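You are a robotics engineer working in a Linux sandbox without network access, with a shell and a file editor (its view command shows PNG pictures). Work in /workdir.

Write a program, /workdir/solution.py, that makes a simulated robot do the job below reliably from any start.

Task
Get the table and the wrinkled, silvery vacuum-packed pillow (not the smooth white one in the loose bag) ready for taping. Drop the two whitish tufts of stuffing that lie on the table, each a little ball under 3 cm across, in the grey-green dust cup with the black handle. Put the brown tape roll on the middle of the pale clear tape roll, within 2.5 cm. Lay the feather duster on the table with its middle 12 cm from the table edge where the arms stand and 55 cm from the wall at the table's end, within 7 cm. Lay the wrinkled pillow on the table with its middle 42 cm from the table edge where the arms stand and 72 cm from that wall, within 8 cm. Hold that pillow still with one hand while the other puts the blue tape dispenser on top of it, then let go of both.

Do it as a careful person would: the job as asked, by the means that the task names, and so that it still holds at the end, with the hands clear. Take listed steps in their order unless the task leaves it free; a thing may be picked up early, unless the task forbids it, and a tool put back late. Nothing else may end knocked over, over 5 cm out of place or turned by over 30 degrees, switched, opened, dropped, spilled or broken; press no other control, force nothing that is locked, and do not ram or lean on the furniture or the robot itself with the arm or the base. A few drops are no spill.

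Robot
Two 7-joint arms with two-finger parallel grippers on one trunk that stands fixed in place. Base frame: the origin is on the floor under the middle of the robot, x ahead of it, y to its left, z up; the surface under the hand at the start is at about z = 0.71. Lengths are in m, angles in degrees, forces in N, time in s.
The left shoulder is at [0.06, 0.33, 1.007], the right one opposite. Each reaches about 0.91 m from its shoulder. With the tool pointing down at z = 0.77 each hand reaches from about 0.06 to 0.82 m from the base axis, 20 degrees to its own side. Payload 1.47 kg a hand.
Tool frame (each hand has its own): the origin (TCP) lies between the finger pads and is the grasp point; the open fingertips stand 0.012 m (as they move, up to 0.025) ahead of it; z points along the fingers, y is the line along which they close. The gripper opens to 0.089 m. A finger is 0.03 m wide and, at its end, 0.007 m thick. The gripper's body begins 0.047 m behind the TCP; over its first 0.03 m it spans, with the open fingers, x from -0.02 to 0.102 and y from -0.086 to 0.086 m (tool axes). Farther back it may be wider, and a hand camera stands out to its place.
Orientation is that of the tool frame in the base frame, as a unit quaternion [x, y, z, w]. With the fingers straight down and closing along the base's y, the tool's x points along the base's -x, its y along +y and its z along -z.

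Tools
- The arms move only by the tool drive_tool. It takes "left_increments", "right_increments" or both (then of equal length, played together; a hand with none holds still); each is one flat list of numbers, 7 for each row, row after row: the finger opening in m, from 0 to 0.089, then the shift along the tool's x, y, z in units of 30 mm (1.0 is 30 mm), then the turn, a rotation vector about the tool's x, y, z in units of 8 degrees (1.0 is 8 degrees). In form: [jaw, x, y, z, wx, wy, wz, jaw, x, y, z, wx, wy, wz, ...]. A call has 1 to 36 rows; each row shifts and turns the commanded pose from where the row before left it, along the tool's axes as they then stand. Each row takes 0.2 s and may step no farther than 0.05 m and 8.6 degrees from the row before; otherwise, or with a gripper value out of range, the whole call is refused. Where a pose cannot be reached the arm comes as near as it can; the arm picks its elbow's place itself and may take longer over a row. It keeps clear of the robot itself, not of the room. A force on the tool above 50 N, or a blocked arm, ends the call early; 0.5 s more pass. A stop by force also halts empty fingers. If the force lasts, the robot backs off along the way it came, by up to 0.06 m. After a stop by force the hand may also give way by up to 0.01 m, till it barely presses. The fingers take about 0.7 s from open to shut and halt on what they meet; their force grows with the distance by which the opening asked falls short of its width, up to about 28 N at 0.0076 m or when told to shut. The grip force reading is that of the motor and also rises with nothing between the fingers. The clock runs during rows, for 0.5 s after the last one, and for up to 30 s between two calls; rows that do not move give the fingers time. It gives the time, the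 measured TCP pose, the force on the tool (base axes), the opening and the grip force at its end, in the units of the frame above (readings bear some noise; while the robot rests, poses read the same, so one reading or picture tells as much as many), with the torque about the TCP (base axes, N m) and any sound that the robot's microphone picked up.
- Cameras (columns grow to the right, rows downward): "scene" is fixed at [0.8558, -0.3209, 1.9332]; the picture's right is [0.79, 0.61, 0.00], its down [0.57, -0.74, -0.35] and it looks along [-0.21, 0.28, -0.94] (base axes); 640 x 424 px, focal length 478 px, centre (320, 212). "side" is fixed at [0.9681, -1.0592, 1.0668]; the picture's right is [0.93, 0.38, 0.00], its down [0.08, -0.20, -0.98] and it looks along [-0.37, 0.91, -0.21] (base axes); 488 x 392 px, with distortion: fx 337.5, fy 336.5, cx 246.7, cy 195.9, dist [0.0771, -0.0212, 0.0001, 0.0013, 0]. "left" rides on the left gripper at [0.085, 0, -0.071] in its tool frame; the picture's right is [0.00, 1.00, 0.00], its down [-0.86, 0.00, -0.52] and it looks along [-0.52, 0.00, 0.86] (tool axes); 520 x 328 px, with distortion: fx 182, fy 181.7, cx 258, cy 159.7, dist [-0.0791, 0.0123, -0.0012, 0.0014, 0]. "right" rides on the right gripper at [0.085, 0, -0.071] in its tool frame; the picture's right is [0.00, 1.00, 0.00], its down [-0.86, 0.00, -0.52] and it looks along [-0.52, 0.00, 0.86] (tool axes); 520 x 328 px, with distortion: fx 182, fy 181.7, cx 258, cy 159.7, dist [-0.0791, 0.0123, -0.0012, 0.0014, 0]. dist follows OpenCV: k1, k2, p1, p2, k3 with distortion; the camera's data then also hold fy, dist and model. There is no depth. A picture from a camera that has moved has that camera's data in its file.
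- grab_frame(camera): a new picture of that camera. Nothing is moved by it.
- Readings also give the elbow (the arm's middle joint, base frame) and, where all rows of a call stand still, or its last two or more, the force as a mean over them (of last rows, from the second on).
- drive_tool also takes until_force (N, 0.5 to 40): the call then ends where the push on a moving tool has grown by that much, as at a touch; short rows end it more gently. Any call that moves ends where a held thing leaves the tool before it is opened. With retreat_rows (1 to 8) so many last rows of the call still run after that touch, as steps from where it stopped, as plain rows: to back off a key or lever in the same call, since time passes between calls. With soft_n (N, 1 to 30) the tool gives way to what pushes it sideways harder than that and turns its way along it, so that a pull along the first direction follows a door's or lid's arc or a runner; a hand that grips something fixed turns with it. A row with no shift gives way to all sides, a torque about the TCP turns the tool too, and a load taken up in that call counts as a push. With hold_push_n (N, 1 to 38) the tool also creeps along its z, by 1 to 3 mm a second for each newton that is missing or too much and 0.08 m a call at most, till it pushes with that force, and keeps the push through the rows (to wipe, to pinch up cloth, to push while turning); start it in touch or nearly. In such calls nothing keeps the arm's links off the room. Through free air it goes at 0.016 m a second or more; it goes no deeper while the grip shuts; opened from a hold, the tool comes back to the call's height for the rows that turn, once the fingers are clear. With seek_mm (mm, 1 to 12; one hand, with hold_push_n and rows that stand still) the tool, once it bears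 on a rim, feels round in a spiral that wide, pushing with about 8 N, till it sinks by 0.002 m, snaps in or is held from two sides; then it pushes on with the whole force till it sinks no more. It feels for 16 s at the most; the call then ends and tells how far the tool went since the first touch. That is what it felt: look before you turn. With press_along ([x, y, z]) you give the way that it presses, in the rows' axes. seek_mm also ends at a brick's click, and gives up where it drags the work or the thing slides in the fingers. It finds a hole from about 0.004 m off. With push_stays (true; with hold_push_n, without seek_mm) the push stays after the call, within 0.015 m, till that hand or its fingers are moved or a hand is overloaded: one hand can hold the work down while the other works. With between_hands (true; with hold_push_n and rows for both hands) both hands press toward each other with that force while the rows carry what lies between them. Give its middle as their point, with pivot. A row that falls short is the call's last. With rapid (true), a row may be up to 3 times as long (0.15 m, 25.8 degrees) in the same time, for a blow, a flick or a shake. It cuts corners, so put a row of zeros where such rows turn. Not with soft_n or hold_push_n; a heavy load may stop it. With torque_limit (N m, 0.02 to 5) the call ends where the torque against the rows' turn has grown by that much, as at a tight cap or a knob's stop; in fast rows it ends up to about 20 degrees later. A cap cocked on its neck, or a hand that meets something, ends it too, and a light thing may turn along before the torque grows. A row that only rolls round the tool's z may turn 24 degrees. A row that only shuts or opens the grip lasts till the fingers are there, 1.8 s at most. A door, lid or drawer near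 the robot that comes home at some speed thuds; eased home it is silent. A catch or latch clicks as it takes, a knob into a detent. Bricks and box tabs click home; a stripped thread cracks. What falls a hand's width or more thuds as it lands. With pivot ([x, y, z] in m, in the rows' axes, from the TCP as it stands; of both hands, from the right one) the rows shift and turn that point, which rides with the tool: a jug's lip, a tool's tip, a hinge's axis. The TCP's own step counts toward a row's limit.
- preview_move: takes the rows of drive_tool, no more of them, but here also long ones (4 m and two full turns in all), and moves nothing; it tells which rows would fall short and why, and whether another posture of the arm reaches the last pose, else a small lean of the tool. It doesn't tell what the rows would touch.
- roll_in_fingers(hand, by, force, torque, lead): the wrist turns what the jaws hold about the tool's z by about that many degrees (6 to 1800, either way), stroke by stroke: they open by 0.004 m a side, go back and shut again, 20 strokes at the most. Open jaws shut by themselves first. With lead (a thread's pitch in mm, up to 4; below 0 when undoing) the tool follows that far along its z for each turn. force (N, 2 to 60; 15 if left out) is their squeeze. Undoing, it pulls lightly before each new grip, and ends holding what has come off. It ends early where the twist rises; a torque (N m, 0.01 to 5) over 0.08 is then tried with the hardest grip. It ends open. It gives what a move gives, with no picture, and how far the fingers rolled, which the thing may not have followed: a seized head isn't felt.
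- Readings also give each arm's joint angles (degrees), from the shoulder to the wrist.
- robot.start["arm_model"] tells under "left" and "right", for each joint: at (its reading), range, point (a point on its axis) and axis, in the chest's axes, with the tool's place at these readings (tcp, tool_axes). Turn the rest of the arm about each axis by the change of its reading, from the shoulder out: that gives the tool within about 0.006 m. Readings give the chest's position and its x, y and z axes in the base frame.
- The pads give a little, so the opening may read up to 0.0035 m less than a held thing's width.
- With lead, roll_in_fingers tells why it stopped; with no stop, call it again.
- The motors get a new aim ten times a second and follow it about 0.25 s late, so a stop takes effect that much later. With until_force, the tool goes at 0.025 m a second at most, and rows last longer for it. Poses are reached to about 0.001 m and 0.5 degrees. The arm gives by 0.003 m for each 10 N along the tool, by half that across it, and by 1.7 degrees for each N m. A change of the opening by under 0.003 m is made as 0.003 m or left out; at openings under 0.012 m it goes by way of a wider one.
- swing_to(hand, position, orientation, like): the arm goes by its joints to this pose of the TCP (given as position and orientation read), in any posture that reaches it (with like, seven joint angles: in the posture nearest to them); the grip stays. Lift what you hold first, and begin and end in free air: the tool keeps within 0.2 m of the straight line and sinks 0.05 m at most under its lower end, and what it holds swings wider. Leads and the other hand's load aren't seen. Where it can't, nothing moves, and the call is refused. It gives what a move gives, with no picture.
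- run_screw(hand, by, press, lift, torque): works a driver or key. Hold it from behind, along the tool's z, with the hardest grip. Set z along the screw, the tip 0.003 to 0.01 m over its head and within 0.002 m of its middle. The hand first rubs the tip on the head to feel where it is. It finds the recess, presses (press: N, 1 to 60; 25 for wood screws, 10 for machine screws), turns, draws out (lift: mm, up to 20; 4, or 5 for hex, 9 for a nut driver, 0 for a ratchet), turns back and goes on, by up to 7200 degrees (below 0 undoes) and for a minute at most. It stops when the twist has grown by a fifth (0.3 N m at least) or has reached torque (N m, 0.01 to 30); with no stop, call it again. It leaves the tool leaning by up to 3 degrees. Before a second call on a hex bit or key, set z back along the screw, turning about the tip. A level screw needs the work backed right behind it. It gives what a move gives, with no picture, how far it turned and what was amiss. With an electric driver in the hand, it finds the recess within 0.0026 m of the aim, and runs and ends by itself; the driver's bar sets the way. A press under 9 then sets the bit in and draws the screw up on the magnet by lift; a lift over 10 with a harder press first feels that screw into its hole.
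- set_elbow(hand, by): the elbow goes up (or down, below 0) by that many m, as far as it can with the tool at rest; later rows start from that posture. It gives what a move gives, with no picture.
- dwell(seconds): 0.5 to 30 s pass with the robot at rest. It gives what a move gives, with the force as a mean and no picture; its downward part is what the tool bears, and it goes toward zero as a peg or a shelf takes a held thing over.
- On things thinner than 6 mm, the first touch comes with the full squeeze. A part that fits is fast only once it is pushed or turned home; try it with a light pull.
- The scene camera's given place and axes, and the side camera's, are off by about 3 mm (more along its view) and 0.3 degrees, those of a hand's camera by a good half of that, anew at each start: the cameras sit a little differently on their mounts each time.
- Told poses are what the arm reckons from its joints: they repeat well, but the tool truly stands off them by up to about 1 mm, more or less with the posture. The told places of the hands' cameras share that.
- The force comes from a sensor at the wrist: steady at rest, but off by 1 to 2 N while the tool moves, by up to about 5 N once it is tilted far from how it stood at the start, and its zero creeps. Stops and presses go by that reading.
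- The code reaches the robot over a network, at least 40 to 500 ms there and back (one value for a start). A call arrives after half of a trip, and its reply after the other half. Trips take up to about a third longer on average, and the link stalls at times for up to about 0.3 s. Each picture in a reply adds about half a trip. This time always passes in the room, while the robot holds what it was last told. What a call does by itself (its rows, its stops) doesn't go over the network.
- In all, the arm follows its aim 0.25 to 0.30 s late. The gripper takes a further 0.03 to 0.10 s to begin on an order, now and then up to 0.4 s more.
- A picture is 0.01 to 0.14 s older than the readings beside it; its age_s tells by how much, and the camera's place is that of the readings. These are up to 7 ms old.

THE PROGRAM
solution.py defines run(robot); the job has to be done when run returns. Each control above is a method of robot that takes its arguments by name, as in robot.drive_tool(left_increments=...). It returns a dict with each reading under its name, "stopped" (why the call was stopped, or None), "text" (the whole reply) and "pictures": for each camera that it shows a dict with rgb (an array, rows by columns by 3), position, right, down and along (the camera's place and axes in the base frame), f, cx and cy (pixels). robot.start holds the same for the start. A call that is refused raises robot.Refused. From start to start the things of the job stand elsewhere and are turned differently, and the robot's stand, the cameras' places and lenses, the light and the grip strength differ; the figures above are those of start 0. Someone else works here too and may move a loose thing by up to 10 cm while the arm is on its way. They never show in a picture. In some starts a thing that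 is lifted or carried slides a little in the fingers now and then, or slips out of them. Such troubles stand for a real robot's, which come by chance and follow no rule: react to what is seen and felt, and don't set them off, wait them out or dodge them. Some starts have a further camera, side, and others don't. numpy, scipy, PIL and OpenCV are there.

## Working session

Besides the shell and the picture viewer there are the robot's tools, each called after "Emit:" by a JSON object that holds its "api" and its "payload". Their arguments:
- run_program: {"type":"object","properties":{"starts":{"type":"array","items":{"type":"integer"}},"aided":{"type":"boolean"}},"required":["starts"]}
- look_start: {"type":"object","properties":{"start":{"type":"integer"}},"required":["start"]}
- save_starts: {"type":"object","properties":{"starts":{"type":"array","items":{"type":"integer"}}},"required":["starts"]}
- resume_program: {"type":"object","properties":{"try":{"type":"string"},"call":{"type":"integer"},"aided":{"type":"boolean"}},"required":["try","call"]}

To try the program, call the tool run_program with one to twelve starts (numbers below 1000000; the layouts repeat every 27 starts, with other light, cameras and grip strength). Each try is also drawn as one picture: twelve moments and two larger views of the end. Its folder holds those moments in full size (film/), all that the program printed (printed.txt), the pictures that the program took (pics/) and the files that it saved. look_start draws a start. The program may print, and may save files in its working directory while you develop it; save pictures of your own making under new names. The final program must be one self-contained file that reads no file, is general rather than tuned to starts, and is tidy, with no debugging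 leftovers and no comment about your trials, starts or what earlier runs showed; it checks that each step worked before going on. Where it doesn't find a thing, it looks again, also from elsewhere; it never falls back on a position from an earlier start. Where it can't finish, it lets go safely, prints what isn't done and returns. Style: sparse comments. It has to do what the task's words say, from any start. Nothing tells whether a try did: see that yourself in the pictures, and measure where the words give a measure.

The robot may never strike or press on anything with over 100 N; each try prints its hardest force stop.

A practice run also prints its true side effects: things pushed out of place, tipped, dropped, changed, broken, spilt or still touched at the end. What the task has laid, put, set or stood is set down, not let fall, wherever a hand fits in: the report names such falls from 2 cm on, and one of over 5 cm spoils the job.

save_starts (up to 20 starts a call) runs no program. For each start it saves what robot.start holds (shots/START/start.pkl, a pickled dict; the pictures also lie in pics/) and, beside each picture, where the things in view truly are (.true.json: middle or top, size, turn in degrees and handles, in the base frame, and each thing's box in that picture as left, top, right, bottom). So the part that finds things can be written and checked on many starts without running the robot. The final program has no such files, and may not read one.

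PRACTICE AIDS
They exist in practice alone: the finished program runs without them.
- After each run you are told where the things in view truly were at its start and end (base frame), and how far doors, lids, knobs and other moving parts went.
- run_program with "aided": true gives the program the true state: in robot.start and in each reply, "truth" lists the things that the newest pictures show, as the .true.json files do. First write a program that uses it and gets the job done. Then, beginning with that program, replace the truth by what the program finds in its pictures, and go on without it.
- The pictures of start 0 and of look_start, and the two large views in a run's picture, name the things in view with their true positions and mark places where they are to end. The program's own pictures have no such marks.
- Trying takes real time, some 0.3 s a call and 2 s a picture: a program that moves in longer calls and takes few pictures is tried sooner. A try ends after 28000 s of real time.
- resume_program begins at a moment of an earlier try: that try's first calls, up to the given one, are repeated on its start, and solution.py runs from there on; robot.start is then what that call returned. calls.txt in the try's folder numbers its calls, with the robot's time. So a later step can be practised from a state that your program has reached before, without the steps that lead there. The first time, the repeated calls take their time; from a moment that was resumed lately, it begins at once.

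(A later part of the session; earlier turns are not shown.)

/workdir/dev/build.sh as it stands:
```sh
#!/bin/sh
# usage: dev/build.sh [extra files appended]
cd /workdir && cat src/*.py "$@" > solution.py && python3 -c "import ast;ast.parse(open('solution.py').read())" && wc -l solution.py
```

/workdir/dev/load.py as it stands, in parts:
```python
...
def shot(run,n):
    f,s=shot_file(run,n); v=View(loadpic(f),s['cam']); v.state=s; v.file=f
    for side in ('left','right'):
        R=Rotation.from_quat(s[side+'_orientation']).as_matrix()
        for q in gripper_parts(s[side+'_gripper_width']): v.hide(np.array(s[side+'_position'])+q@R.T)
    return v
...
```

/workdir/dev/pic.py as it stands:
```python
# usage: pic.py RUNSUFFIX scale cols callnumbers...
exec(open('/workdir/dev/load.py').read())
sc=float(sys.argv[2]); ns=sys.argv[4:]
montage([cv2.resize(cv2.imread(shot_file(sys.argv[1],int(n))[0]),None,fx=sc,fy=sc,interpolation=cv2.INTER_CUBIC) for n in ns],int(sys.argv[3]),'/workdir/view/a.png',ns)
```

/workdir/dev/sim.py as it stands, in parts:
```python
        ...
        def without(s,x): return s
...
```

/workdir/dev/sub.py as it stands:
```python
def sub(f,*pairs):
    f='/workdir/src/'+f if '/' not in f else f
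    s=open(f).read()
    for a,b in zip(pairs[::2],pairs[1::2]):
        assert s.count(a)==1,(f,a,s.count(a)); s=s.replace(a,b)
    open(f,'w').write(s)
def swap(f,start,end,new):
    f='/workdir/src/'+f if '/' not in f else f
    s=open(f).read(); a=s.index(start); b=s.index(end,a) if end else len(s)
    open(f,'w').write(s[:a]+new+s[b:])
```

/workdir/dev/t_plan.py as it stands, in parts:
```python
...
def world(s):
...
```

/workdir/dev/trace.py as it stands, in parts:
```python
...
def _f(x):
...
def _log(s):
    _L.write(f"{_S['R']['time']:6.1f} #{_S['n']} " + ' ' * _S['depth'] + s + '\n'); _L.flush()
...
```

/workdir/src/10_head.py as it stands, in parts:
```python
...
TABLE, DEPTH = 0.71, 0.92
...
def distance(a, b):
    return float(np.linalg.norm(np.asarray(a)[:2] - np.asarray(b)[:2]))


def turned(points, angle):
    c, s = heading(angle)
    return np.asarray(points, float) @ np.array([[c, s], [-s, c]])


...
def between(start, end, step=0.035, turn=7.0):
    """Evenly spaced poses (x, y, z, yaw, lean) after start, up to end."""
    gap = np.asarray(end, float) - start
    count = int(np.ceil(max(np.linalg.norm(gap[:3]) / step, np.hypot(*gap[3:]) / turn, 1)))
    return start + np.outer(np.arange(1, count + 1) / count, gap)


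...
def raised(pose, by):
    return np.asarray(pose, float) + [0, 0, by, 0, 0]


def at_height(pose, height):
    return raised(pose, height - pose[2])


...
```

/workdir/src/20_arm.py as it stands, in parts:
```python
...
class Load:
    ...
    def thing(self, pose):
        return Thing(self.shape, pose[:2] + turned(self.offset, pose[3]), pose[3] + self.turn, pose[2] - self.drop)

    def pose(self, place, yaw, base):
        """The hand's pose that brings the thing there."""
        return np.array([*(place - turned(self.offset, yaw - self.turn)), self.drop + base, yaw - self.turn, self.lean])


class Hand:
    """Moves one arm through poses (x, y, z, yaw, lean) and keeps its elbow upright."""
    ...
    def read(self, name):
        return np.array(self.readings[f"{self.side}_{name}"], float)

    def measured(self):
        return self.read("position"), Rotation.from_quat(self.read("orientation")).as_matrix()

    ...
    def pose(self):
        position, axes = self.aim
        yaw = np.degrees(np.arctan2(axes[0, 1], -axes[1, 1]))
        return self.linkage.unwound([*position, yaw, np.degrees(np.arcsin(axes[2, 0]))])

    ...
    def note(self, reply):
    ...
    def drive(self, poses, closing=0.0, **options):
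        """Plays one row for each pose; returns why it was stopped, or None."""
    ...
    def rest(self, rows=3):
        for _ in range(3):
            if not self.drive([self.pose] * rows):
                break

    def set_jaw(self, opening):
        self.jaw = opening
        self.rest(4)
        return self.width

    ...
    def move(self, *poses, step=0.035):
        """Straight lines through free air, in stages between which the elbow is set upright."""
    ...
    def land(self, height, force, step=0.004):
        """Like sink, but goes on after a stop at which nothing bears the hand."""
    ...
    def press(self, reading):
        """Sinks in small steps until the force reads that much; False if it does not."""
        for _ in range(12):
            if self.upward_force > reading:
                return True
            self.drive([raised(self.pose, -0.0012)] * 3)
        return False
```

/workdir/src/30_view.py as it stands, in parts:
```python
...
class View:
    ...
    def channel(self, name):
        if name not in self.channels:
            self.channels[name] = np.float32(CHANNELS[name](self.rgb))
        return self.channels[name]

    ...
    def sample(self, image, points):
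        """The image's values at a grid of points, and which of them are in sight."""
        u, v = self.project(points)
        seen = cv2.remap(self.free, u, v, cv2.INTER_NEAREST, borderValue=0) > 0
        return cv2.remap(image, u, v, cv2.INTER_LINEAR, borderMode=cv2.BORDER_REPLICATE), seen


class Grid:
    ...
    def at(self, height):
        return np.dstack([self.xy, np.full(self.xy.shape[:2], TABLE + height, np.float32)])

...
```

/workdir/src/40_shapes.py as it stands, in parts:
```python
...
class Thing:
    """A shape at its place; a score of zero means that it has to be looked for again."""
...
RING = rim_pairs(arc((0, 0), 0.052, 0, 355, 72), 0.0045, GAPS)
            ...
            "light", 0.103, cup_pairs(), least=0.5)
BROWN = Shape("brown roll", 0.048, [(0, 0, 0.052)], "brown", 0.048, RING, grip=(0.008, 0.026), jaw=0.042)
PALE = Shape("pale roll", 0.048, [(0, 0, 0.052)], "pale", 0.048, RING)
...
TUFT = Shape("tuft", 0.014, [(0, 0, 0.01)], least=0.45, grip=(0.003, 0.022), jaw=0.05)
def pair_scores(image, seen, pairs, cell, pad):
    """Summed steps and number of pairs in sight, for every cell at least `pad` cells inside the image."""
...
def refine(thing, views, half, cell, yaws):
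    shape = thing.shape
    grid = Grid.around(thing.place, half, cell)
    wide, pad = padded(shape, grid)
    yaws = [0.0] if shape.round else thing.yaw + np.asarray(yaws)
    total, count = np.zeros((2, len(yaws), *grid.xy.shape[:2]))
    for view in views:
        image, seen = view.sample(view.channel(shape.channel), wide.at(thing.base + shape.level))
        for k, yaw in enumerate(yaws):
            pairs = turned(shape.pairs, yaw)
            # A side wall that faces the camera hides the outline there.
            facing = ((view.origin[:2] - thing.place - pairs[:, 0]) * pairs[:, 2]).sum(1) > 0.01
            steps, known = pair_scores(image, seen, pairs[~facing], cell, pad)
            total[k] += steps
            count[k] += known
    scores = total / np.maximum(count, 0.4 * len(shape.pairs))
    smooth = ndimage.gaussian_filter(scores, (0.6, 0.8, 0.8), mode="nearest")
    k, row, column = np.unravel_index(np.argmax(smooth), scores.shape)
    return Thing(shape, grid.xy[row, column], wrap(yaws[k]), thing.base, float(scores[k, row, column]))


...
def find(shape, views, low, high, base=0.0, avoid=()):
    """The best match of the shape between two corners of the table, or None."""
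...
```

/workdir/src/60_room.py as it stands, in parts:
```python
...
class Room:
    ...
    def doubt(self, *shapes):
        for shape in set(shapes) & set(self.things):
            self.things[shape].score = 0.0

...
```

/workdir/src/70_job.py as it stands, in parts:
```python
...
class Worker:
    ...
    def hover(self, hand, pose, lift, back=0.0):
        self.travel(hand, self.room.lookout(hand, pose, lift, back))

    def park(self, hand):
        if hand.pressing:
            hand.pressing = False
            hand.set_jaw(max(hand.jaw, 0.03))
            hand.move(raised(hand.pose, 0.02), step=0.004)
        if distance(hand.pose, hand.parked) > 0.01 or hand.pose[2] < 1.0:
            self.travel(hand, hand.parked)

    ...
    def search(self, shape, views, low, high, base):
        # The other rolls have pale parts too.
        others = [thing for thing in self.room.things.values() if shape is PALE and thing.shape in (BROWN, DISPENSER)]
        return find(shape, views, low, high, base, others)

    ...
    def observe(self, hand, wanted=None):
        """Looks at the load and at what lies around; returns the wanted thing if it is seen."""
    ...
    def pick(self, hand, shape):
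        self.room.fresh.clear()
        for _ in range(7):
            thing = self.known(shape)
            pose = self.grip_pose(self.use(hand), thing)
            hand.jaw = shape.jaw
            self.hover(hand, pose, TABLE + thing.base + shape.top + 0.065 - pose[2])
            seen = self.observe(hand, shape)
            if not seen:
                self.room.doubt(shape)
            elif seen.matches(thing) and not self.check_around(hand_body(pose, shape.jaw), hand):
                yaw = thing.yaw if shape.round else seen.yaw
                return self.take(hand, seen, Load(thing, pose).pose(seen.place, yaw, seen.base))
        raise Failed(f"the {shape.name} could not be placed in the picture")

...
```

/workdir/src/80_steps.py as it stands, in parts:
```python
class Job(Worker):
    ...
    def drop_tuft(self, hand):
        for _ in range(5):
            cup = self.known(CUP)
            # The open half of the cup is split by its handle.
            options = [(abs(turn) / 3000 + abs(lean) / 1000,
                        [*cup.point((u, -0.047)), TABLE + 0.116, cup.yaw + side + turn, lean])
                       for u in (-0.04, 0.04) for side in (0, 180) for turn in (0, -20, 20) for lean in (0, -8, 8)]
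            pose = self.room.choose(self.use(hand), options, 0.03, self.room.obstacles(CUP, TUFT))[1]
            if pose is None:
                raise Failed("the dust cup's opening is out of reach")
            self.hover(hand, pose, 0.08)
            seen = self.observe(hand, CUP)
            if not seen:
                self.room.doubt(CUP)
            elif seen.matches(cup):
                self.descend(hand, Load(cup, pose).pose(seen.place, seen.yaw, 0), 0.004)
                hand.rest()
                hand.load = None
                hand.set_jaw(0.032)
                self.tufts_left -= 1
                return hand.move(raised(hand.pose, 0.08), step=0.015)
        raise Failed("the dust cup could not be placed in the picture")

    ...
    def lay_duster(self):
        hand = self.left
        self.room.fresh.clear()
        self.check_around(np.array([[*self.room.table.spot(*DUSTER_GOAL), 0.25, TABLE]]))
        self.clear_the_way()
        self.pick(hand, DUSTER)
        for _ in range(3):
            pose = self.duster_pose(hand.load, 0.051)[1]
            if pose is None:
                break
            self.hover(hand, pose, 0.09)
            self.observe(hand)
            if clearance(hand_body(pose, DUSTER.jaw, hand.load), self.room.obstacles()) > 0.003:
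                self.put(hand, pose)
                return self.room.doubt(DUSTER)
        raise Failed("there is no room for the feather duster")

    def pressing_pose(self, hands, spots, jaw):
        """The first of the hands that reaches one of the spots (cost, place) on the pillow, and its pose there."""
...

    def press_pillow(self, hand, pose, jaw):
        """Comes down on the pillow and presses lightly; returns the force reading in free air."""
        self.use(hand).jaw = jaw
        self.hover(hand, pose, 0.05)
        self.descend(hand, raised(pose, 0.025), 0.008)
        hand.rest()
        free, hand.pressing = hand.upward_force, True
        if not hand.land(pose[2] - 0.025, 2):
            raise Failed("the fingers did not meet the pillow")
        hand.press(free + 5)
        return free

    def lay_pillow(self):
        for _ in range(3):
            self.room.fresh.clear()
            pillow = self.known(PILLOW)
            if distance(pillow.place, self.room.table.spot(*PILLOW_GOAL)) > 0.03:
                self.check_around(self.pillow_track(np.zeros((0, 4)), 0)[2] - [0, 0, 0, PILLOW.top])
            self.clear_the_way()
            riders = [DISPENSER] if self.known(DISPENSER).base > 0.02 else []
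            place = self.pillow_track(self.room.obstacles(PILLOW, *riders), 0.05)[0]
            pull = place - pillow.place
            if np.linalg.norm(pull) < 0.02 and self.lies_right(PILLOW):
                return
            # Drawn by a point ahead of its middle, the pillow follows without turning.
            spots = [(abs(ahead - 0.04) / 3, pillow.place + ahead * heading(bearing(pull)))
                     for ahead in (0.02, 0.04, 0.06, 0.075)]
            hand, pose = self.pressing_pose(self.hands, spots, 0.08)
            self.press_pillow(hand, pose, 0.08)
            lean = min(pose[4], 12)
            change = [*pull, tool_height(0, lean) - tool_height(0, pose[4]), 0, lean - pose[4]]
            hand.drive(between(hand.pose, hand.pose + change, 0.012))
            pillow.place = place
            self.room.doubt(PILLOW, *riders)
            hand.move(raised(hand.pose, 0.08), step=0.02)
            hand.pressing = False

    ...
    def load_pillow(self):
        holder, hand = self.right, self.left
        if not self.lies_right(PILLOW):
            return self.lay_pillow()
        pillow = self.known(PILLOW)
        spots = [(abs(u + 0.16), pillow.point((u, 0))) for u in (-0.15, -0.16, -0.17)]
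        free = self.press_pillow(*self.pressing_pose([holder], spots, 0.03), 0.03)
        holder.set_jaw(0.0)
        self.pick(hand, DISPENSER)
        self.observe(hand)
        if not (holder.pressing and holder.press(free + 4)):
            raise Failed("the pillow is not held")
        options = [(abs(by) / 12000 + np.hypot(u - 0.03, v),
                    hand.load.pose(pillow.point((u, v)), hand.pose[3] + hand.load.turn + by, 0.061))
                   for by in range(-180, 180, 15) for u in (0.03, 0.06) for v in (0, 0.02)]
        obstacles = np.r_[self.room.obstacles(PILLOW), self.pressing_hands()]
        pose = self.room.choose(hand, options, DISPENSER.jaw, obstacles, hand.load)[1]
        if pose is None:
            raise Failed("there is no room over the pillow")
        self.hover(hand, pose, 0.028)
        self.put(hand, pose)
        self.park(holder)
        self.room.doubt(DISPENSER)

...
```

Emit:
{"api": "resume_program", "payload": {"try": "021_start54", "call": 184}}

```text
start 54: the program ran to its end; ended at 575 s after 142 calls; force stops 0; side effects: none; picture: runs/022_start54/film.png
truly, at the start (base frame, m): stuffing tuft middle [0.405, -0.268, 0.715], turned 31.0 degrees; dust cup middle [0.353, -0.454, 0.771], turned 63.0 degrees; stuffing tuft middle [0.658, -0.406, 0.715], turned -114.0 degrees; packing tape roll middle [0.55, 0.468, 0.734], turned 0.0 degrees; packing tape roll middle [0.322, 0.398, 0.734], turned -9.0 degrees; feather duster middle [0.93, 0.386, 0.727], turned -170.0 degrees; packing table back strip top [0.315, -0.25, 0.71], turned 90.0 degrees; vacuum-packed pillow middle [0.82, -0.059, 0.74]; packing table middle [0.64, -0.207, 0.355], turned 90.0 degrees; tape dispenser middle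 [0.38, 0.118, 0.74], turned 42.0 degrees; tape brake middle [0.377, 0.066, 0.74], turned to -0.0 degrees (shut 0.0, open 2.0); packing tape roll middle [0.403, 0.095, 0.74], turned to 0.0 degrees (shut 0.0, open 360.0)
truly, at the end (base frame, m): stuffing tuft middle [0.406, -0.439, 0.72], turned 128.0 degrees; dust cup middle [0.353, -0.454, 0.771], turned 63.0 degrees; stuffing tuft middle [0.4, -0.452, 0.718], turned -104.0 degrees; packing tape roll middle [0.321, 0.401, 0.782], turned -3.0 degrees; packing tape roll middle [0.322, 0.398, 0.734], turned -9.0 degrees; feather duster middle [0.303, 0.045, 0.727], turned 80.0 degrees; packing table back strip top [0.315, -0.25, 0.71], turned 90.0 degrees; vacuum-packed pillow middle [0.62, -0.141, 0.74]; packing table middle [0.64, -0.207, 0.355], turned 90.0 degrees; tape dispenser middle [0.506, 0.36, 0.74], turned 40.0 degrees; tape brake middle [0.501, 0.308, 0.74], turned to -0.0 degrees (shut 0.0, open 2.0); packing tape roll middle [0.528, 0.336, 0.74], turned to 3.9 degrees (shut 0.0, open 360.0); shipping label middle [0.5, 0.14, 0.71], turned -98.0 degrees
truly, parts that move: tape brake turns from 0 (shut) to 2 (open) degrees: -0 at the start, -0 to -0 on the way, -0 at the end; packing tape roll turns from 0 (shut) to 360 (open) degrees: 0 at the start, 0 to 0 on the way, 0 at the end; packing tape roll turns from 0 (shut) to 360 (open) degrees: 0.1 at the start, 0.1 to 0.1 on the way, 0.1 at the end; packing tape roll turns from 0 (shut) to 360 (open) degrees: 0.1 at the start, 0.1 to 0.1 on the way, 0.1 at the end; packing tape roll turns from 0 (shut) to 360 (open) degrees: 3.9 at the start, 3.9 to 3.9 on the way, 3.9 at the end; packing tape roll turns from 0 (shut) to 360 (open) degrees: 3.9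 at the start, 3.9 to 3.9 on the way, 3.9 at the end; packing tape roll turns from 0 (shut) to 360 (open) degrees: 3.9 at the start, 3.9 to 3.9 on the way, 3.9 at the end; packing tape roll turns from 0 (shut) to 360 (open) degrees: 3.9 at the start, 3.9 to 3.9 on the way, 3.9 at the end
jaw 0.089 push 10 pressed z 0.7696 F [-1.4  1.1  9.6] w 0.0903 g 3.4 
  shut z 0.7833 F [0.3 1.2 8.5] w 0.0024 g 5.6 
  rest z 0.7833 F [0.3 1.3 8.5] w 0.0024 g 5.3 
  lift z 0.8000 F [ 0.3 -0.3 -0.3] w 0.0003 g 0.1 stopped in row 6 (right hand): the held thing left the tool; the comma
jaw 0.089 push 20 pressed z 0.7651 F [-3.8  0.1 19.8] w 0.0903 g 3.2 
  shut z 0.7781 F [-4.1  2.4 23.1] w 0.0427 g 21.6 
  rest z 0.7786 F [-3.6  2.8 23.4] w 0.0374 g 23.1 
  lift z 0.7983 F [ 0.  -0.2 -0.5] w 0.0 g 22.1 stopped in row 10 (right hand): the held thing left the tool; the comm
jaw 0.05 push 15 pressed z 0.7813 F [-2.3 -0.2 15.8] w 0.0486 g 4.5 
  shut z 0.7805 F [-1.7  1.  15.1] w 0.0077 g 10.6 
  rest z 0.7805 F [-1.8  1.  14.9] w 0.0077 g 10.8 
  lift z 0.8003 F [-0.1 -0.6 -0.2] w 0.0 g 22.8 stopped in row 8 (right hand): the held thing left the tool; the comma
jaw 0.0 push 3 pressed z 0.7905 F [-0.4 -0.7  2.8] w 0.0 g 21.6 
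  10 s later z 0.7902 F [-0.3 -0.5  2.8] w 0.0 g 21.3 
  lift z 0.8297 F [ 0.1 -0.1 -0.5] w 0.0 g 20.7 
jaw 0.0 push 5 pressed z 0.7879 F [ 0.1 -0.2  5.1] w 0.0 g 21.2 
  10 s later z 0.7878 F [ 0.1 -0.3  5. ] w 0.0 g 21.1 
  lift z 0.8295 F [ 0.4 -0.2 -0.6] w 0.0 g 21.0 
jaw 0.0 push 8 pressed z 0.7849 F [-0.3 -0.8  7.7] w 0.0 g 20.7 
  10 s later z 0.7846 F [-0.3 -0.7  7.6] w 0.0 g 20.8 
  lift z 0.8295 F [ 0.  -0.5 -0.7] w 0.0 g 20.2 
jaw 0.0 push 12 pressed z 0.7797 F [-0.9 -0.8 11.7] w 0.0 g 21.3 
  10 s later z 0.7797 F [-0.7 -0.5 11.8] w 0.0 g 21.2 
  lift z 0.8297 F [ 0.  -0.1 -0.5] w 0.0 g 20.9
```

```bash
cd /workdir && cat > /tmp/e9.py <<'E'


def run(robot):
    st=dict(robot.start); h=Hand(robot,'right',st); h.jaw=.089
    def show(s=None): return ' z%.4f F%.1f w%.4f g%.0f %s|'%(h.read('position')[2],h.upward_force,h.width,h.read('grip_force'),'LEFT' if s and 'held' in s else 'stop' if s else '')
    for jaw,push,mode in [(.03,5,0),(.03,9,0),(.05,8,0),(.05,8,1)]:
      for spot in [(.632,-.282),(.62,-.27),(.645,-.295)]:
        p=np.array([*spot,.82,5,0]); h.jaw=jaw; h.move(p); h.rest(4); f=h.upward_force
        h.land(.76,2); 
        for _ in range(4):
            if h.press(f+push): break
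        o=f'{jaw} {push} {mode}'+show()
        h.jaw=0.
        if mode: s=h.drive([h.pose]*8,hold_push_n=push); h.aim=h.measured()
        else: s=h.drive([h.pose]*4)
        o+=show(s)
        s=h.drive([h.pose]*4); o+=show(s)
        s=h.drive([raised(h.pose,-.001)]*20); o+=show(s)
        s=h.drive(between(h.pose,at_height(h.pose,.82),.004)); o+=show(s)
        print(o,flush=True)
        h.set_jaw(.05)
E
dev/build.sh /tmp/e9.py
```

```text
1586 solution.py
```

Emit:
{"api": "resume_program", "payload": {"try": "021_start54", "call": 184}}

```text
start 54: the program ran to its end; ended at 705 s after 220 calls; force stops 0; side effects: none; picture: runs/023_start54/film.png
truly, at the start (base frame, m): stuffing tuft middle [0.405, -0.268, 0.715], turned 31.0 degrees; dust cup middle [0.353, -0.454, 0.771], turned 63.0 degrees; stuffing tuft middle [0.658, -0.406, 0.715], turned -114.0 degrees; packing tape roll middle [0.55, 0.468, 0.734], turned 0.0 degrees; packing tape roll middle [0.322, 0.398, 0.734], turned -9.0 degrees; feather duster middle [0.93, 0.386, 0.727], turned -170.0 degrees; packing table back strip top [0.315, -0.25, 0.71], turned 90.0 degrees; vacuum-packed pillow middle [0.82, -0.059, 0.74]; packing table middle [0.64, -0.207, 0.355], turned 90.0 degrees; tape dispenser middle [0.38, 0.118, 0.74], turned 42.0 degrees; tape brake middle [0.377, 0.066, 0.74], turned to -0.0 degrees (shut 0.0, open 2.0); packing tape roll middle [0.403, 0.095, 0.74], turned to 0.0 degrees (shut 0.0, open 360.0)
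truly, at the end (base frame, m): dust cup middle [0.353, -0.454, 0.771], turned 63.0 degrees; stuffing tuft middle [0.4, -0.452, 0.718], turned -104.0 degrees; packing tape roll middle [0.321, 0.401, 0.782], turned -3.0 degrees; packing tape roll middle [0.322, 0.398, 0.734], turned -9.0 degrees; feather duster middle [0.303, 0.045, 0.727], turned 80.0 degrees; packing table back strip top [0.315, -0.25, 0.71], turned 90.0 degrees; vacuum-packed pillow middle [0.599, -0.107, 0.74]; packing table middle [0.64, -0.207, 0.355], turned 90.0 degrees; tape dispenser middle [0.506, 0.36, 0.74], turned 40.0 degrees; tape brake middle [0.501, 0.308, 0.74], turned to -0.0 degrees (shut 0.0, open 2.0); packing tape roll middle [0.528, 0.336, 0.74], turned to 3.9 degrees (shut 0.0, open 360.0); shipping label middle [0.5, 0.14, 0.71], turned -98.0 degrees
truly, parts that move: tape brake turns from 0 (shut) to 2 (open) degrees: -0 at the start, -0 to -0 on the way, -0 at the end; packing tape roll turns from 0 (shut) to 360 (open) degrees: 0 at the start, 0 to 0 on the way, 0 at the end; packing tape roll turns from 0 (shut) to 360 (open) degrees: 3.9 at the start, 3.9 to 3.9 on the way, 3.9 at the end
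0.03 5 0 z0.7884 F4.6 w0.0304 g0 | z0.7870 F3.1 w0.0021 g3 | z0.7870 F2.9 w0.0021 g3 | z0.7864 F3.8 w0.0021 g3 | z0.8003 F-0.4 w0.0007 g0 LEFT|
0.03 5 0 z0.7893 F5.2 w0.0297 g0 | z0.7900 F2.5 w0.0000 g23 LEFT| z0.7901 F2.7 w0.0000 g22 | z0.7898 F3.1 w0.0000 g23 | z0.8190 F-0.6 w0.0000 g22 |
0.03 5 0 z0.7856 F4.6 w0.0301 g0 | z0.7849 F3.7 w0.0049 g4 | z0.7849 F3.8 w0.0049 g4 | z0.7844 F4.4 w0.0049 g4 | z0.7977 F-0.2 w0.0000 g23 LEFT|
0.03 9 0 z0.7846 F9.3 w0.0304 g2 | z0.7833 F7.6 w0.0003 g4 | z0.7833 F7.5 w0.0003 g4 | z0.7829 F7.8 w0.0003 g4 | z0.7922 F-0.6 w0.0000 g0 LEFT|
0.03 9 0 z0.7857 F9.7 w0.0308 g1 | z0.7852 F8.9 w0.0073 g8 | z0.7852 F8.9 w0.0073 g8 | z0.7846 F9.5 w0.0073 g8 | z0.7995 F-0.5 w0.0000 g22 LEFT|
0.03 9 0 z0.7816 F8.9 w0.0304 g1 | z0.7804 F6.8 w0.0000 g23 | z0.7806 F6.2 w0.0000 g23 | z0.7797 F7.9 w0.0000 g23 | z0.7953 F-0.6 w0.0000 g22 LEFT|
0.05 8 0 z0.7836 F8.4 w0.0500 g2 | z0.7816 F7.3 w0.0028 g5 | z0.7816 F7.3 w0.0028 g4 | z0.7811 F8.1 w0.0028 g4 | z0.7954 F-0.5 w0.0000 g21 LEFT|
0.05 8 0 z0.7838 F7.9 w0.0508 g2 | z0.7839 F6.9 w0.0000 g23 | z0.7839 F6.8 w0.0000 g22 | z0.7834 F7.2 w0.0000 g23 | z0.7983 F-0.4 w0.0000 g23 LEFT|
0.05 8 0 z0.7780 F8.0 w0.0508 g3 | z0.7783 F8.3 w0.0000 g23 | z0.7783 F8.6 w0.0000 g23 | z0.7780 F8.8 w0.0000 g23 | z0.7846 F1.1 w0.0000 g22 LEFT|
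0.05 8 1 z0.7796 F8.4 w0.0511 g3 | z0.7848 F4.0 w0.0000 g23 LEFT| z0.7853 F4.4 w0.0000 g22 | z0.7846 F5.1 w0.0000 g22 | z0.8180 F-0.8 w0.0000 g23 |
0.05 8 1 z0.7836 F8.6 w0.0508 g2 | z0.7844 F7.9 w0.0066 g8 | z0.7844 F7.9 w0.0066 g8 | z0.7835 F8.6 w0.0066 g8 | z0.7981 F-0.5 w0.0000 g22 LEFT|
0.05 8 1 z0.7774 F8.3 w0.0511 g3 | z0.7788 F8.1 w0.0028 g10 | z0.7788 F8.0 w0.0028 g10 | z0.7781 F8.8 w0.0028 g9 | z0.7937 F-0.6 w0.0000 g0 LEFT|
```

```bash
cd /workdir; python3 - <<'E'
exec(open('dev/sub.py').read())
sub('80_steps.py','''    def press_pillow(self, hand, pose, jaw):
        """Comes down on the pillow and presses lightly; returns the force reading in free air."""''','''    def press_pillow(self, hand, pose, jaw, force):
        """Comes down on the pillow and presses on it; returns the force reading in free air."""''',
'hand.press(free + 5)','hand.press(free + force)',
'self.press_pillow(hand, pose, 0.08)','self.press_pillow(hand, pose, 0.08, 5)',
'self.press_pillow(*self.pressing_pose([holder], spots, 0.03), 0.03)','self.press_pillow(*self.pressing_pose([holder], spots, 0.04), 0.04, 8.5)',
'''                hand.set_jaw(0.032)
                self.tufts_left -= 1
''','''                for _ in range(3):
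                    hand.set_jaw(0.032)
                    if hand.set_jaw(0.0) < TUFT.grip[0]:
                        self.tufts_left -= 1
                        break
''')
sub('20_arm.py','''        for _ in range(12):
            if self.upward_force > reading:''','''        for _ in range(16):
            if self.upward_force > reading:''')
sub('70_job.py','hand.set_jaw(max(hand.jaw, 0.03))','hand.set_jaw(max(hand.jaw, 0.02))')
E
sed -n '/def drop_tuft(/,/def drop_tufts/p' src/80_steps.py; grep -n -B8 -A6 "brown roll -> None" runs/021_start41/log.txt | cut -c1-170
```

```text
    def drop_tuft(self, hand):
        for _ in range(5):
            cup = self.known(CUP)
            # The open half of the cup is split by its handle.
            options = [(abs(turn) / 3000 + abs(lean) / 1000,
                        [*cup.point((u, -0.047)), TABLE + 0.116, cup.yaw + side + turn, lean])
                       for u in (-0.04, 0.04) for side in (0, 180) for turn in (0, -20, 20) for lean in (0, -8, 8)]
            pose = self.room.choose(self.use(hand), options, 0.03, self.room.obstacles(CUP, TUFT))[1]
            if pose is None:
                raise Failed("the dust cup's opening is out of reach")
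            self.hover(hand, pose, 0.08)
            seen = self.observe(hand, CUP)
            if not seen:
                self.room.doubt(CUP)
            elif seen.matches(cup):
                self.descend(hand, Load(cup, pose).pose(seen.place, seen.yaw, 0), 0.004)
                hand.rest()
                hand.load = None
                for _ in range(3):
                    hand.set_jaw(0.032)
                    if hand.set_jaw(0.0) < TUFT.grip[0]:
                        self.tufts_left -= 1
                        break
                return hand.move(raised(hand.pose, 0.08), step=0.015)
        raise Failed("the dust cup could not be placed in the picture")

    def drop_tufts(self):
28- 148.8 #79  > drop_tuft R
29- 153.1 #81   observe R dust cup -> <cup 0.388,-0.241 y-4 b0.000 s0.96> held <tuft 0.424,-0.291 y-50 b0.170 s1.00>
30- 159.4 #83   sink R 0.826 -> False z0.8260 F-0.3 w0.0088
31- 162.8 #85   set_jaw R 0.032 -> 0.032 z0.8260 F-0.2 w0.0320
32- 164.8 #86 > stack_rolls 
33- 164.8 #86  > pick L brown roll
34- 174.4 #92   observe L brown roll -> <brown 0.454,0.534 y0 b0.000 s0.51>
35- 179.3 #96   check_around . L -> True
36: 183.0 #98   observe L brown roll -> None
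37- 187.4 #102   locate brown roll -> <brown 0.455,0.533 y0 b0.000 s0.85>
38- 190.5 #104   observe L brown roll -> <brown 0.453,0.533 y0 b0.000 s0.51>
39- 190.5 #104   check_around . L -> False
40- 190.5 #104   > take L <brown 0.453,0.533 y0 b0.000 s0.51> [0.431 0.570 0.748 30 0.000]
41- 196.7 #106    sink L 0.748 -> False z0.7480 F0.1 w0.0415
42- 201.1 #108    set_jaw L 0.000 -> 0.017 z0.7480 F0.1 w0.0173
```

```bash
cd /workdir && python3 dev/pic.py 021_start41 1.3 2 93 99 103 105; grep -hE "observe . [a-z]|locate " runs/021*/log.txt runs/018*/log.txt | sed -E 's/.*(observe .|locate) ([a-z]+ [a-z]+) -> (<[^>]*>|None).*/\1 \2 \3/' | awk '{s=$NF; gsub(/[s>]/,"",s); k=$1" "($1=="locate"?$2:$3); a[k]=a[k]" "s} END{for(k in a) print k": "a[k]}'
```

```text
locate feather:  0.93 0.91 0.92 0.88 0.92 0.91 0.93 0.91 0.93 0.87 0.93 0.90 0.93 0.92 0.91 0.89 0.92 0.91 0.97 0.96 1.00 1.00 0.92 0.92
locate tape:  0.79 0.80 0.83 0.84 0.79 0.79 0.83 0.83 0.98 0.98 0.89 0.88 0.80 0.80 0.92 0.91 0.91 0.79 0.80 0.78 0.78 0.85 0.86
observe tape:  0.94 0.95 0.96 0.97 0.89 0.95 0.92 0.94 0.91 0.98 0.98 0.93 0.96 0.98 0.96 0.98 0.97 0.89 0.93 0.97 0.98 0.98
observe pale:  0.94 0.91 0.91 0.90 0.82 0.95 0.92 0.90 0.92 0.95 0.94 0.91
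observe brown:  0.68 0.51 None 0.51 1.00 1.00 0.99 0.81 0.81 0.94 0.93 0.68 0.51 None 0.50 0.97 0.98 1.00 1.00 0.96 0.97
locate brown:  0.95 0.98 0.85 0.80 0.66 0.84 0.88 0.88 0.87 0.77 0.72 0.82 0.76 0.95 0.98 0.85 0.83 0.65 0.83 0.85 0.86 0.86 0.83 0.86 0.89 0.92
observe dust:  0.97 0.95 0.94 0.96 0.97 0.98 0.97 0.97 0.90 0.93 0.97 0.95 0.95 0.96 0.88 0.87 0.88 0.86 0.99 0.99 0.98 0.98
observe feather:  1.00 1.00 1.00 1.00 0.99 1.00 1.00 1.00 1.00 1.00 1.00
```

View /workdir/view/a.png

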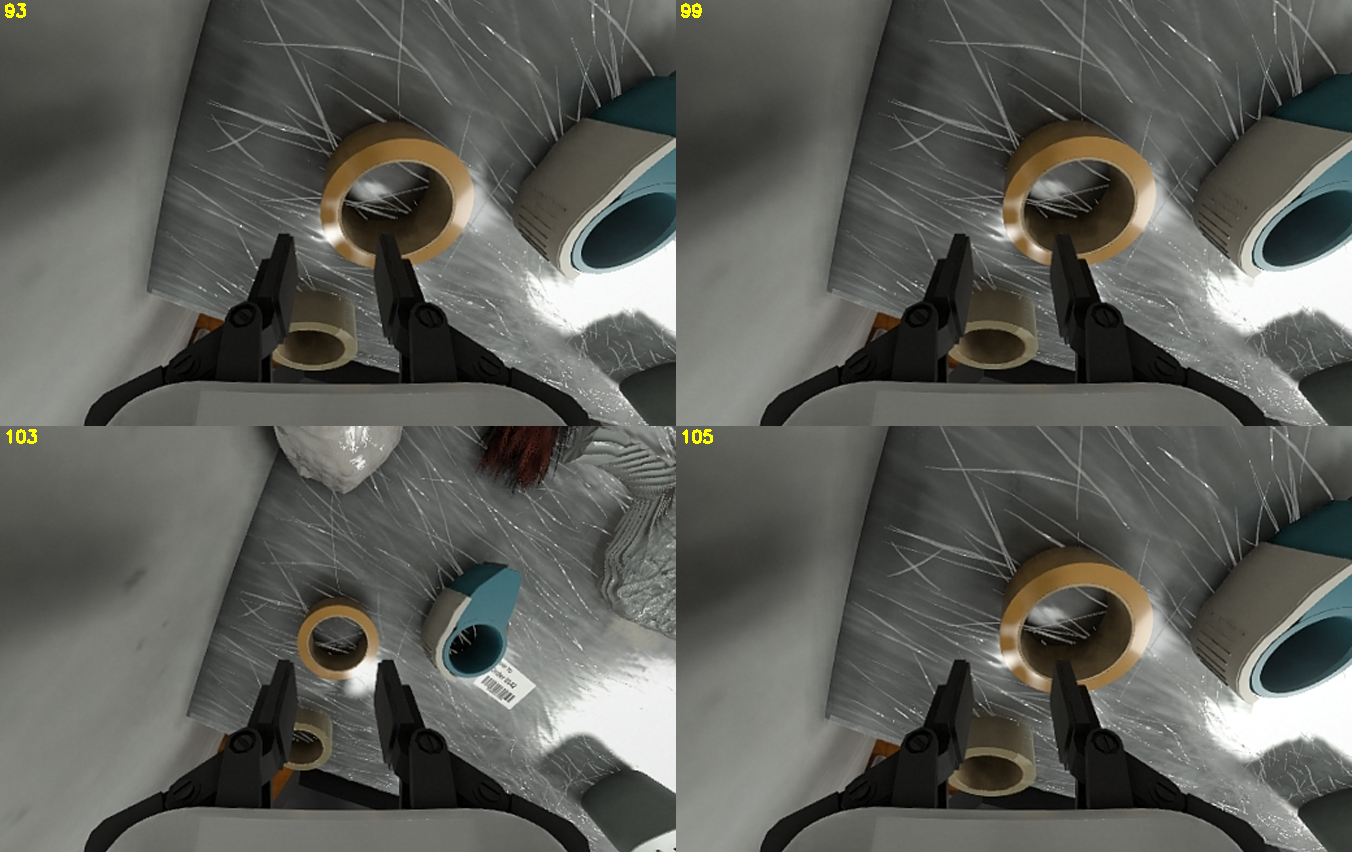

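```bash
cd /workdir && cat dev/t_shapes.py | head -30 && cat > dev/t_rolls.py <<'E'
exec(open("dev/t_plan.py").read().split("\nif __name__")[0])
import re
def cases():
    for run in sorted(glob.glob('runs/01[68]_*')+glob.glob('runs/02[1-9]_*')+glob.glob('runs/03*')):
        if not os.path.exists(run+'/log.txt'): continue
        s=int(run.split('start')[1]); th=world(s%27)[0].room.things; seen=set()
        for l in open(run+'/log.txt'):
            m=re.search(r'#(\d+) +(observe L|locate) (brown|pale) roll -> (?:None|<\w+ (\S+),(\S+) y\S+ b(\S+))',l)
            if not m: continue
            n,kind,name=int(m[1]),m[2][0],m[3]; base=float(m[6] or 0)
            if (kind,name,base) in seen: continue
            seen.add((kind,name,base))
            sh={'brown':BROWN,'pale':PALE}[name]
            ns=[q['n'] for q in json.load(open(run+'/log.json'))['shots'] if q['n']<=n+1][-(1 if kind=='o' else 2):]
            V=[shot(run,k) for k in ns]
            if name=='pale':
                st=V[0].state; h=re.search(r'held <brown (\S+),(\S+) y\S+ b(\S+)',l)
                if h: V=[V[0].without([Thing(BROWN,(float(h[1]),float(h[2])),0,float(h[3]))])]
            yield f'{kind} {name} {base}',s,sh,V,base,(th[PALE] if base>0 else th[sh]).place
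if __name__=='__main__':
    out={}
    for tag,s,sh,V,base,true in cases():
        sh.least=0
        t=find(sh,V,true-.1,true+.1,base); w=find(sh,V,true-.1,true+.1,.048-base)
        out.setdefault(tag,[]).append(f'{t.score:.2f}/{distance(t.place,true)*1000:.0f}({w.score if w else 0:.2f})')
    for k,v in out.items(): print(k,' '.join(v))
E
python3 dev/t_rolls.py
```

```text
exec(open('dev/load.py').read()); exec(src())
def truth_of(T):
    g=lambda n:[t for t in T if t['name']==n and 'moves' not in t]
    o={}
    for sh,n,i,dy in [(CUP,'dust cup',0,0),(BROWN,'packing tape roll',0,0),(PALE,'packing tape roll',1,0),(DISPENSER,'tape dispenser',0,0),(DUSTER,'feather duster',0,180)]:
        if len(g(n))>i: o[sh]=(np.array(g(n)[i]['centre'][:2]),g(n)[i]['yaw']+dy)
    return o
def report(tag,V,T):
    s=tag
    for sh,(c,y) in truth_of(T).items():
        sh.least=-1; t=time.time()
        th=find(sh,V,(.2,-.7),(1.0,.68))
        s+=f' | {sh.name[:5]} {np.round((th.place-c)*1000).astype(int)} {0 if sh.round else wrap(th.yaw-y):.0f} s{th.score:.2f}'
    print(s,flush=True)
if __name__=='__main__':
  for run in sys.argv[1:]:
    if run.isdigit():
        st=pickle.load(open(f'shots/{run}/start.pkl','rb')); T=json.load(open(f'shots/{run}/pics/000_scene.true.json'))['things']
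        report(run,[View(st['pictures']['scene'],'scene')],T)
    else:
        V,T=survey_views(run); report(run[-8:],V[:-1],T)
o brown 0.0 0.69/3(0.31) 0.51/2(0.27) 0.92/2(0.25) 0.98/3(0.29) 1.00/1(0.31) 1.00/1(0.26) 0.83/2(0.26) 0.99/4(0.26) 0.68/3(0.31) 0.51/2(0.27) 0.97/3(0.22) 0.98/0(0.31) 1.00/2(0.31) 0.97/3(0.28) 0.68/3(0.30) 0.51/2(0.27) 1.00/1(0.30) 0.99/4(0.28) 0.81/3(0.31) 0.94/4(0.43)
o pale 0.0 0.92/2(0.36) 0.91/1(0.37) 0.95/2(0.39) 0.97/1(0.40) 0.94/2(0.37) 0.90/1(0.35) 0.95/1(0.43) 0.90/4(0.37) 0.92/3(0.36) 0.91/1(0.36) 0.92/2(0.32) 0.95/0(0.35) 0.93/3(0.34) 0.91/1(0.33) 0.93/3(0.36) 0.91/1(0.38) 0.91/3(0.35) 0.90/3(0.34) 0.82/3(0.27) 0.95/1(0.35)
l brown 0.048 0.94/3(0.26) 0.84/3(0.31) 0.86/9(0.29) 0.86/2(0.30) 0.84/5(0.22) 0.91/2(0.28) 0.86/2(0.30) 0.86/21(0.22) 0.95/4(0.26) 0.83/3(0.30) 0.84/5(0.23) 0.86/2(0.26) 0.83/3(0.26) 0.89/4(0.24) 0.95/4(0.25) 0.79/2(0.31) 0.85/6(0.27) 0.89/6(0.22) 0.77/4(0.24) 0.84/1(0.26)
o brown 0.048 0.96/21(0.72)
l brown 0.0 0.85/1(0.27) 0.85/1(0.27)
```

```bash
cd /workdir && cp src/40_shapes.py /tmp/40_old.py && python3 - <<'E'
exec(open('dev/sub.py').read())
sub('40_shapes.py','''        image, seen = view.sample(view.channel(shape.channel), wide.at(thing.base + shape.level))
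        for k, yaw in enumerate(yaws):
            pairs = turned(shape.pairs, yaw)
            # A side wall that faces the camera hides the outline there.
            facing = ((view.origin[:2] - thing.place - pairs[:, 0]) * pairs[:, 2]).sum(1) > 0.01
            steps, known = pair_scores(image, seen, pairs[~facing], cell, pad)
            total[k] += steps
            count[k] += known
''','''        top, foot = (view.sample(view.channel(shape.channel), wide.at(thing.base + z)) for z in (shape.level, 0))
        for k, yaw in enumerate(yaws):
            pairs = turned(shape.pairs, yaw)
            # Where a side wall faces the camera, the outline runs along its foot.
            facing = ((view.origin[:2] - thing.place - pairs[:, 0]) * pairs[:, 2]).sum(1) > 0.01
            for (image, seen), part in [(top, ~facing)] + [(foot, facing)] * (shape is BROWN):
                steps, known = pair_scores(image, seen, pairs[part], cell, pad)
                total[k] += steps
                count[k] += known
''')
E
python3 dev/t_rolls.py | grep brown; grep -n "observe L brown roll.*b0.048" runs/0*/log.txt | cut -c1-150
```

```text
o brown 0.0 0.48/8(0.31) 0.62/2(0.32) 0.72/2(0.32) 0.79/2(0.29) 0.85/1(0.29) 0.79/2(0.31) 0.62/2(0.24) 0.83/4(0.32) 0.48/11(0.33) 0.62/2(0.32) 0.67/2(0.23) 0.84/1(0.33) 0.86/1(0.30) 0.80/1(0.31) 0.49/11(0.34) 0.64/2(0.32) 0.87/1(0.33) 0.80/4(0.32) 0.64/2(0.32) 0.71/1(0.41)
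l brown 0.048 0.83/3(0.23) 0.79/3(0.29) 0.81/9(0.31) 0.81/2(0.33) 0.82/6(0.31) 0.85/2(0.31) 0.81/3(0.27) 0.83/21(0.28) 0.84/4(0.20) 0.78/4(0.28) 0.76/5(0.23) 0.81/2(0.26) 0.79/3(0.35) 0.80/3(0.29) 0.84/4(0.22) 0.77/2(0.30) 0.82/4(0.34) 0.80/6(0.30) 0.73/4(0.27) 0.78/1(0.30)
o brown 0.048 0.87/21(0.35)
l brown 0.0 0.82/1(0.34) 0.81/1(0.34)
runs/016_start53/log.txt:44: 180.7 #104   observe L brown roll -> <brown 0.329,0.463 y0 b0.048 s0.95>
```

```bash
cd /workdir && cp /tmp/40_old.py src/40_shapes.py && sed -n 1,60p runs/016_start53/log.txt | cut -c1-200 | grep -vE "set_jaw|sink R"
```

```text
  10.3 #4 > sweep 
  75.1 #50 sweep  -> .
  75.1 #50 survey <cup 0.358,-0.415 y-145 b0.000 s0.73> <brown 0.599,0.364 y0 b0.000 s0.97> <dispenser 0.383,0.122 y125 b0.000 s0.85> <pale 0.340,0.448 y0 b0.000 s0.87> <duster 0.929,0.383 y10 b0.000 
  75.1 #50 tufts (<tuft 0.457,-0.241 y0 b0.000 s0.80> <tuft 0.459,-0.680 y0 b0.000 s0.65> <tuft 0.666,-0.361 y0 b0.000 s0.63> <tuft 0.549,0.287 y0 b0.000 s0.35>)
  75.1 #50 > drop_tufts 
  75.1 #50  > pick_tuft R <tuft 0.457,-0.241 y0 b0.000 s0.80>
  83.5 #52   spot_tuft R [0.457 -0.241] -> <tuft 0.458,-0.240 y0 b0.000 s0.85>
  86.4 #53   > take R <tuft 0.458,-0.240 y0 b0.000 s0.85> [0.458 -0.240 0.736 15 0.000]
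  90.6 #55    lower R 0.736 4 -> False z0.7365 F0.0 w0.0496
  90.6 #56     STOP drive_tool stopped in row 4 (right hand): the force on the tool passed its limit at 50 N (the readings are from after the stop); the commanded pose is now the me
  96.0 #58  pick_tuft  -> True
  96.0 #58  > drop_tuft R
  99.4 #60   observe R dust cup -> <cup 0.357,-0.415 y-146 b0.000 s0.93> held <tuft 0.364,-0.353 y20 b0.169 s1.00>
 105.0 #62   lower R 0.826 3 -> False z0.8260 F0.1 w0.0053
 110.8 #65  > pick_tuft R <tuft 0.459,-0.680 y0 b0.000 s0.65>
 110.8 #65  pick_tuft  -> False
 110.8 #65  > pick_tuft R <tuft 0.666,-0.361 y0 b0.000 s0.63>
 114.2 #67   spot_tuft R [0.666 -0.361] -> <tuft 0.667,-0.363 y0 b0.000 s1.04>
 116.3 #68   > take R <tuft 0.667,-0.363 y0 b0.000 s1.04> [0.667 -0.363 0.736 -15 0.000]
 120.5 #70    lower R 0.736 4 -> False z0.7365 F0.1 w0.0500
 124.1 #72  pick_tuft  -> True
 124.1 #72  > drop_tuft R
 128.2 #74   observe R dust cup -> <cup 0.357,-0.415 y-146 b0.000 s0.92> held <tuft 0.364,-0.354 y49 b0.169 s1.00>
 133.8 #76   lower R 0.826 3 -> False z0.8260 F0.1 w0.0053
 139.2 #79 > stack_rolls 
 139.2 #79  > pick L brown roll
 145.8 #83   observe L brown roll -> <brown 0.599,0.362 y0 b0.000 s0.99>
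 145.8 #83   > take L <brown 0.599,0.362 y0 b0.000 s0.99> [0.599 0.319 0.748 0.000 0.000]
 152.1 #85    lower L 0.748 4 -> False z0.7480 F0.3 w0.0416
 159.8 #89  observe L pale roll -> <pale 0.339,0.447 y0 b0.000 s0.90> held <brown 0.303,0.435 y0 b0.073 s1.00>
 161.6 #90  > put L [0.326 0.417 0.796 0.000 0.000]
 170.8 #96   lower L 0.782 2.500 -> True z0.8067 F0.2 w0.0176
 178.6 #102 locate brown roll -> <brown 0.329,0.463 y0 b0.048 s0.86>
 178.6 #102 > stack_rolls 
 178.6 #102  > pick L brown roll
 180.7 #104   observe L brown roll -> <brown 0.329,0.463 y0 b0.048 s0.95>
 180.7 #104   > take L <brown 0.329,0.463 y0 b0.048 s0.95> [0.340 0.422 0.796 15 0.000]
 187.0 #106    lower L 0.796 4 -> False z0.7960 F0.2 w0.0420
 192.0 #110  observe L pale roll -> <pale 0.338,0.447 y0 b0.000 s0.87> held <brown 0.291,0.434 y-0 b0.073 s1.00>
 193.8 #111  > put L [0.349 0.405 0.796 15 0.000]
 203.6 #117   lower L 0.782 2.500 -> True z0.7965 F0.2 w0.0168
 212.4 #124 locate brown roll -> <brown 0.339,0.449 y0 b0.048 s0.90>
 212.4 #124 > lay_duster 
 212.4 #124  > pick L tape dispenser
 219.3 #128   observe L tape dispenser -> <dispenser 0.386,0.123 y128 b0.000 s0.95>
 219.3 #128   > take L <dispenser 0.386,0.123 y128 b0.000 s0.95> [0.395 0.180 0.760 23 0.000]
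 226.4 #130    lower L 0.760 4 -> False z0.7600 F0.3 w0.0384
 230.0 #132  > set_aside L .
 233.3 #134   observe L -> None held <dispenser 0.506,0.323 y128 b0.025 s1.00>
```

```bash
cd /workdir && python3 - <<'E'
exec(open('dev/sub.py').read())
sub('40_shapes.py','"brown", 0.048, RING, grip','"brown", 0.048, RING, least=0.42, grip')
sub('70_job.py','''        self.room.fresh.clear()
        for _ in range(7):
            thing = self.known(shape)
''','''        self.room.fresh.clear()
        back = 0.0
        for _ in range(7):
            thing = self.known(shape)
''','''            self.hover(hand, pose, TABLE + thing.base + shape.top + 0.065 - pose[2])
            seen = self.observe(hand, shape)
            if not seen:
                self.room.doubt(shape)
''','''            self.hover(hand, pose, TABLE + thing.base + shape.top + 0.065 + back / 2 - pose[2], back)
            seen = self.observe(hand, shape)
            if not seen:
                self.room.doubt(shape)
                back = (back + 0.035) % 0.1
''')
E
cat > dev/slip.py <<'E'


# ---- dev: lets each carried thing fall once (appended after trace.py) ----
_done = set()
_drive = Hand.drive
def _slipdrive(self, poses, closing=0.0, **o):
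    L = self.load
    if L and L.shape not in _done and not o and len(poses) > 3:
        rng = np.random.default_rng(int(self.read('position')[0] * 1e4))
        k = int(rng.integers(2, len(poses)))
        far = L.__dict__.setdefault('run', 0) + distance(poses[0], poses[k]); L.run += distance(poses[0], poses[-1])
        if far > 0.05 and L.thing(poses[k]).base > 0.04:
            _done.add(L.shape)
            _drive(self, poses[:k])
            _log(f'INJECT slip {_f(L.thing(self.pose))}')
            w = min(self.width + .03, .089)
            r = self.robot.drive_tool(**{f'{self.side}_increments': [w, 0, 0, 0, 0, 0, 0] * 5 + [0, 0, 0, 0, 0, 0, 0] * 5})
            r = dict(r); r['stopped'] = 'the held thing left the tool'
            return self.note(r)
    return _drive(self, poses, closing, **o)
Hand.drive = _slipdrive
E
dev/build.sh dev/trace.py dev/slip.py
```

```text
1671 solution.py
```

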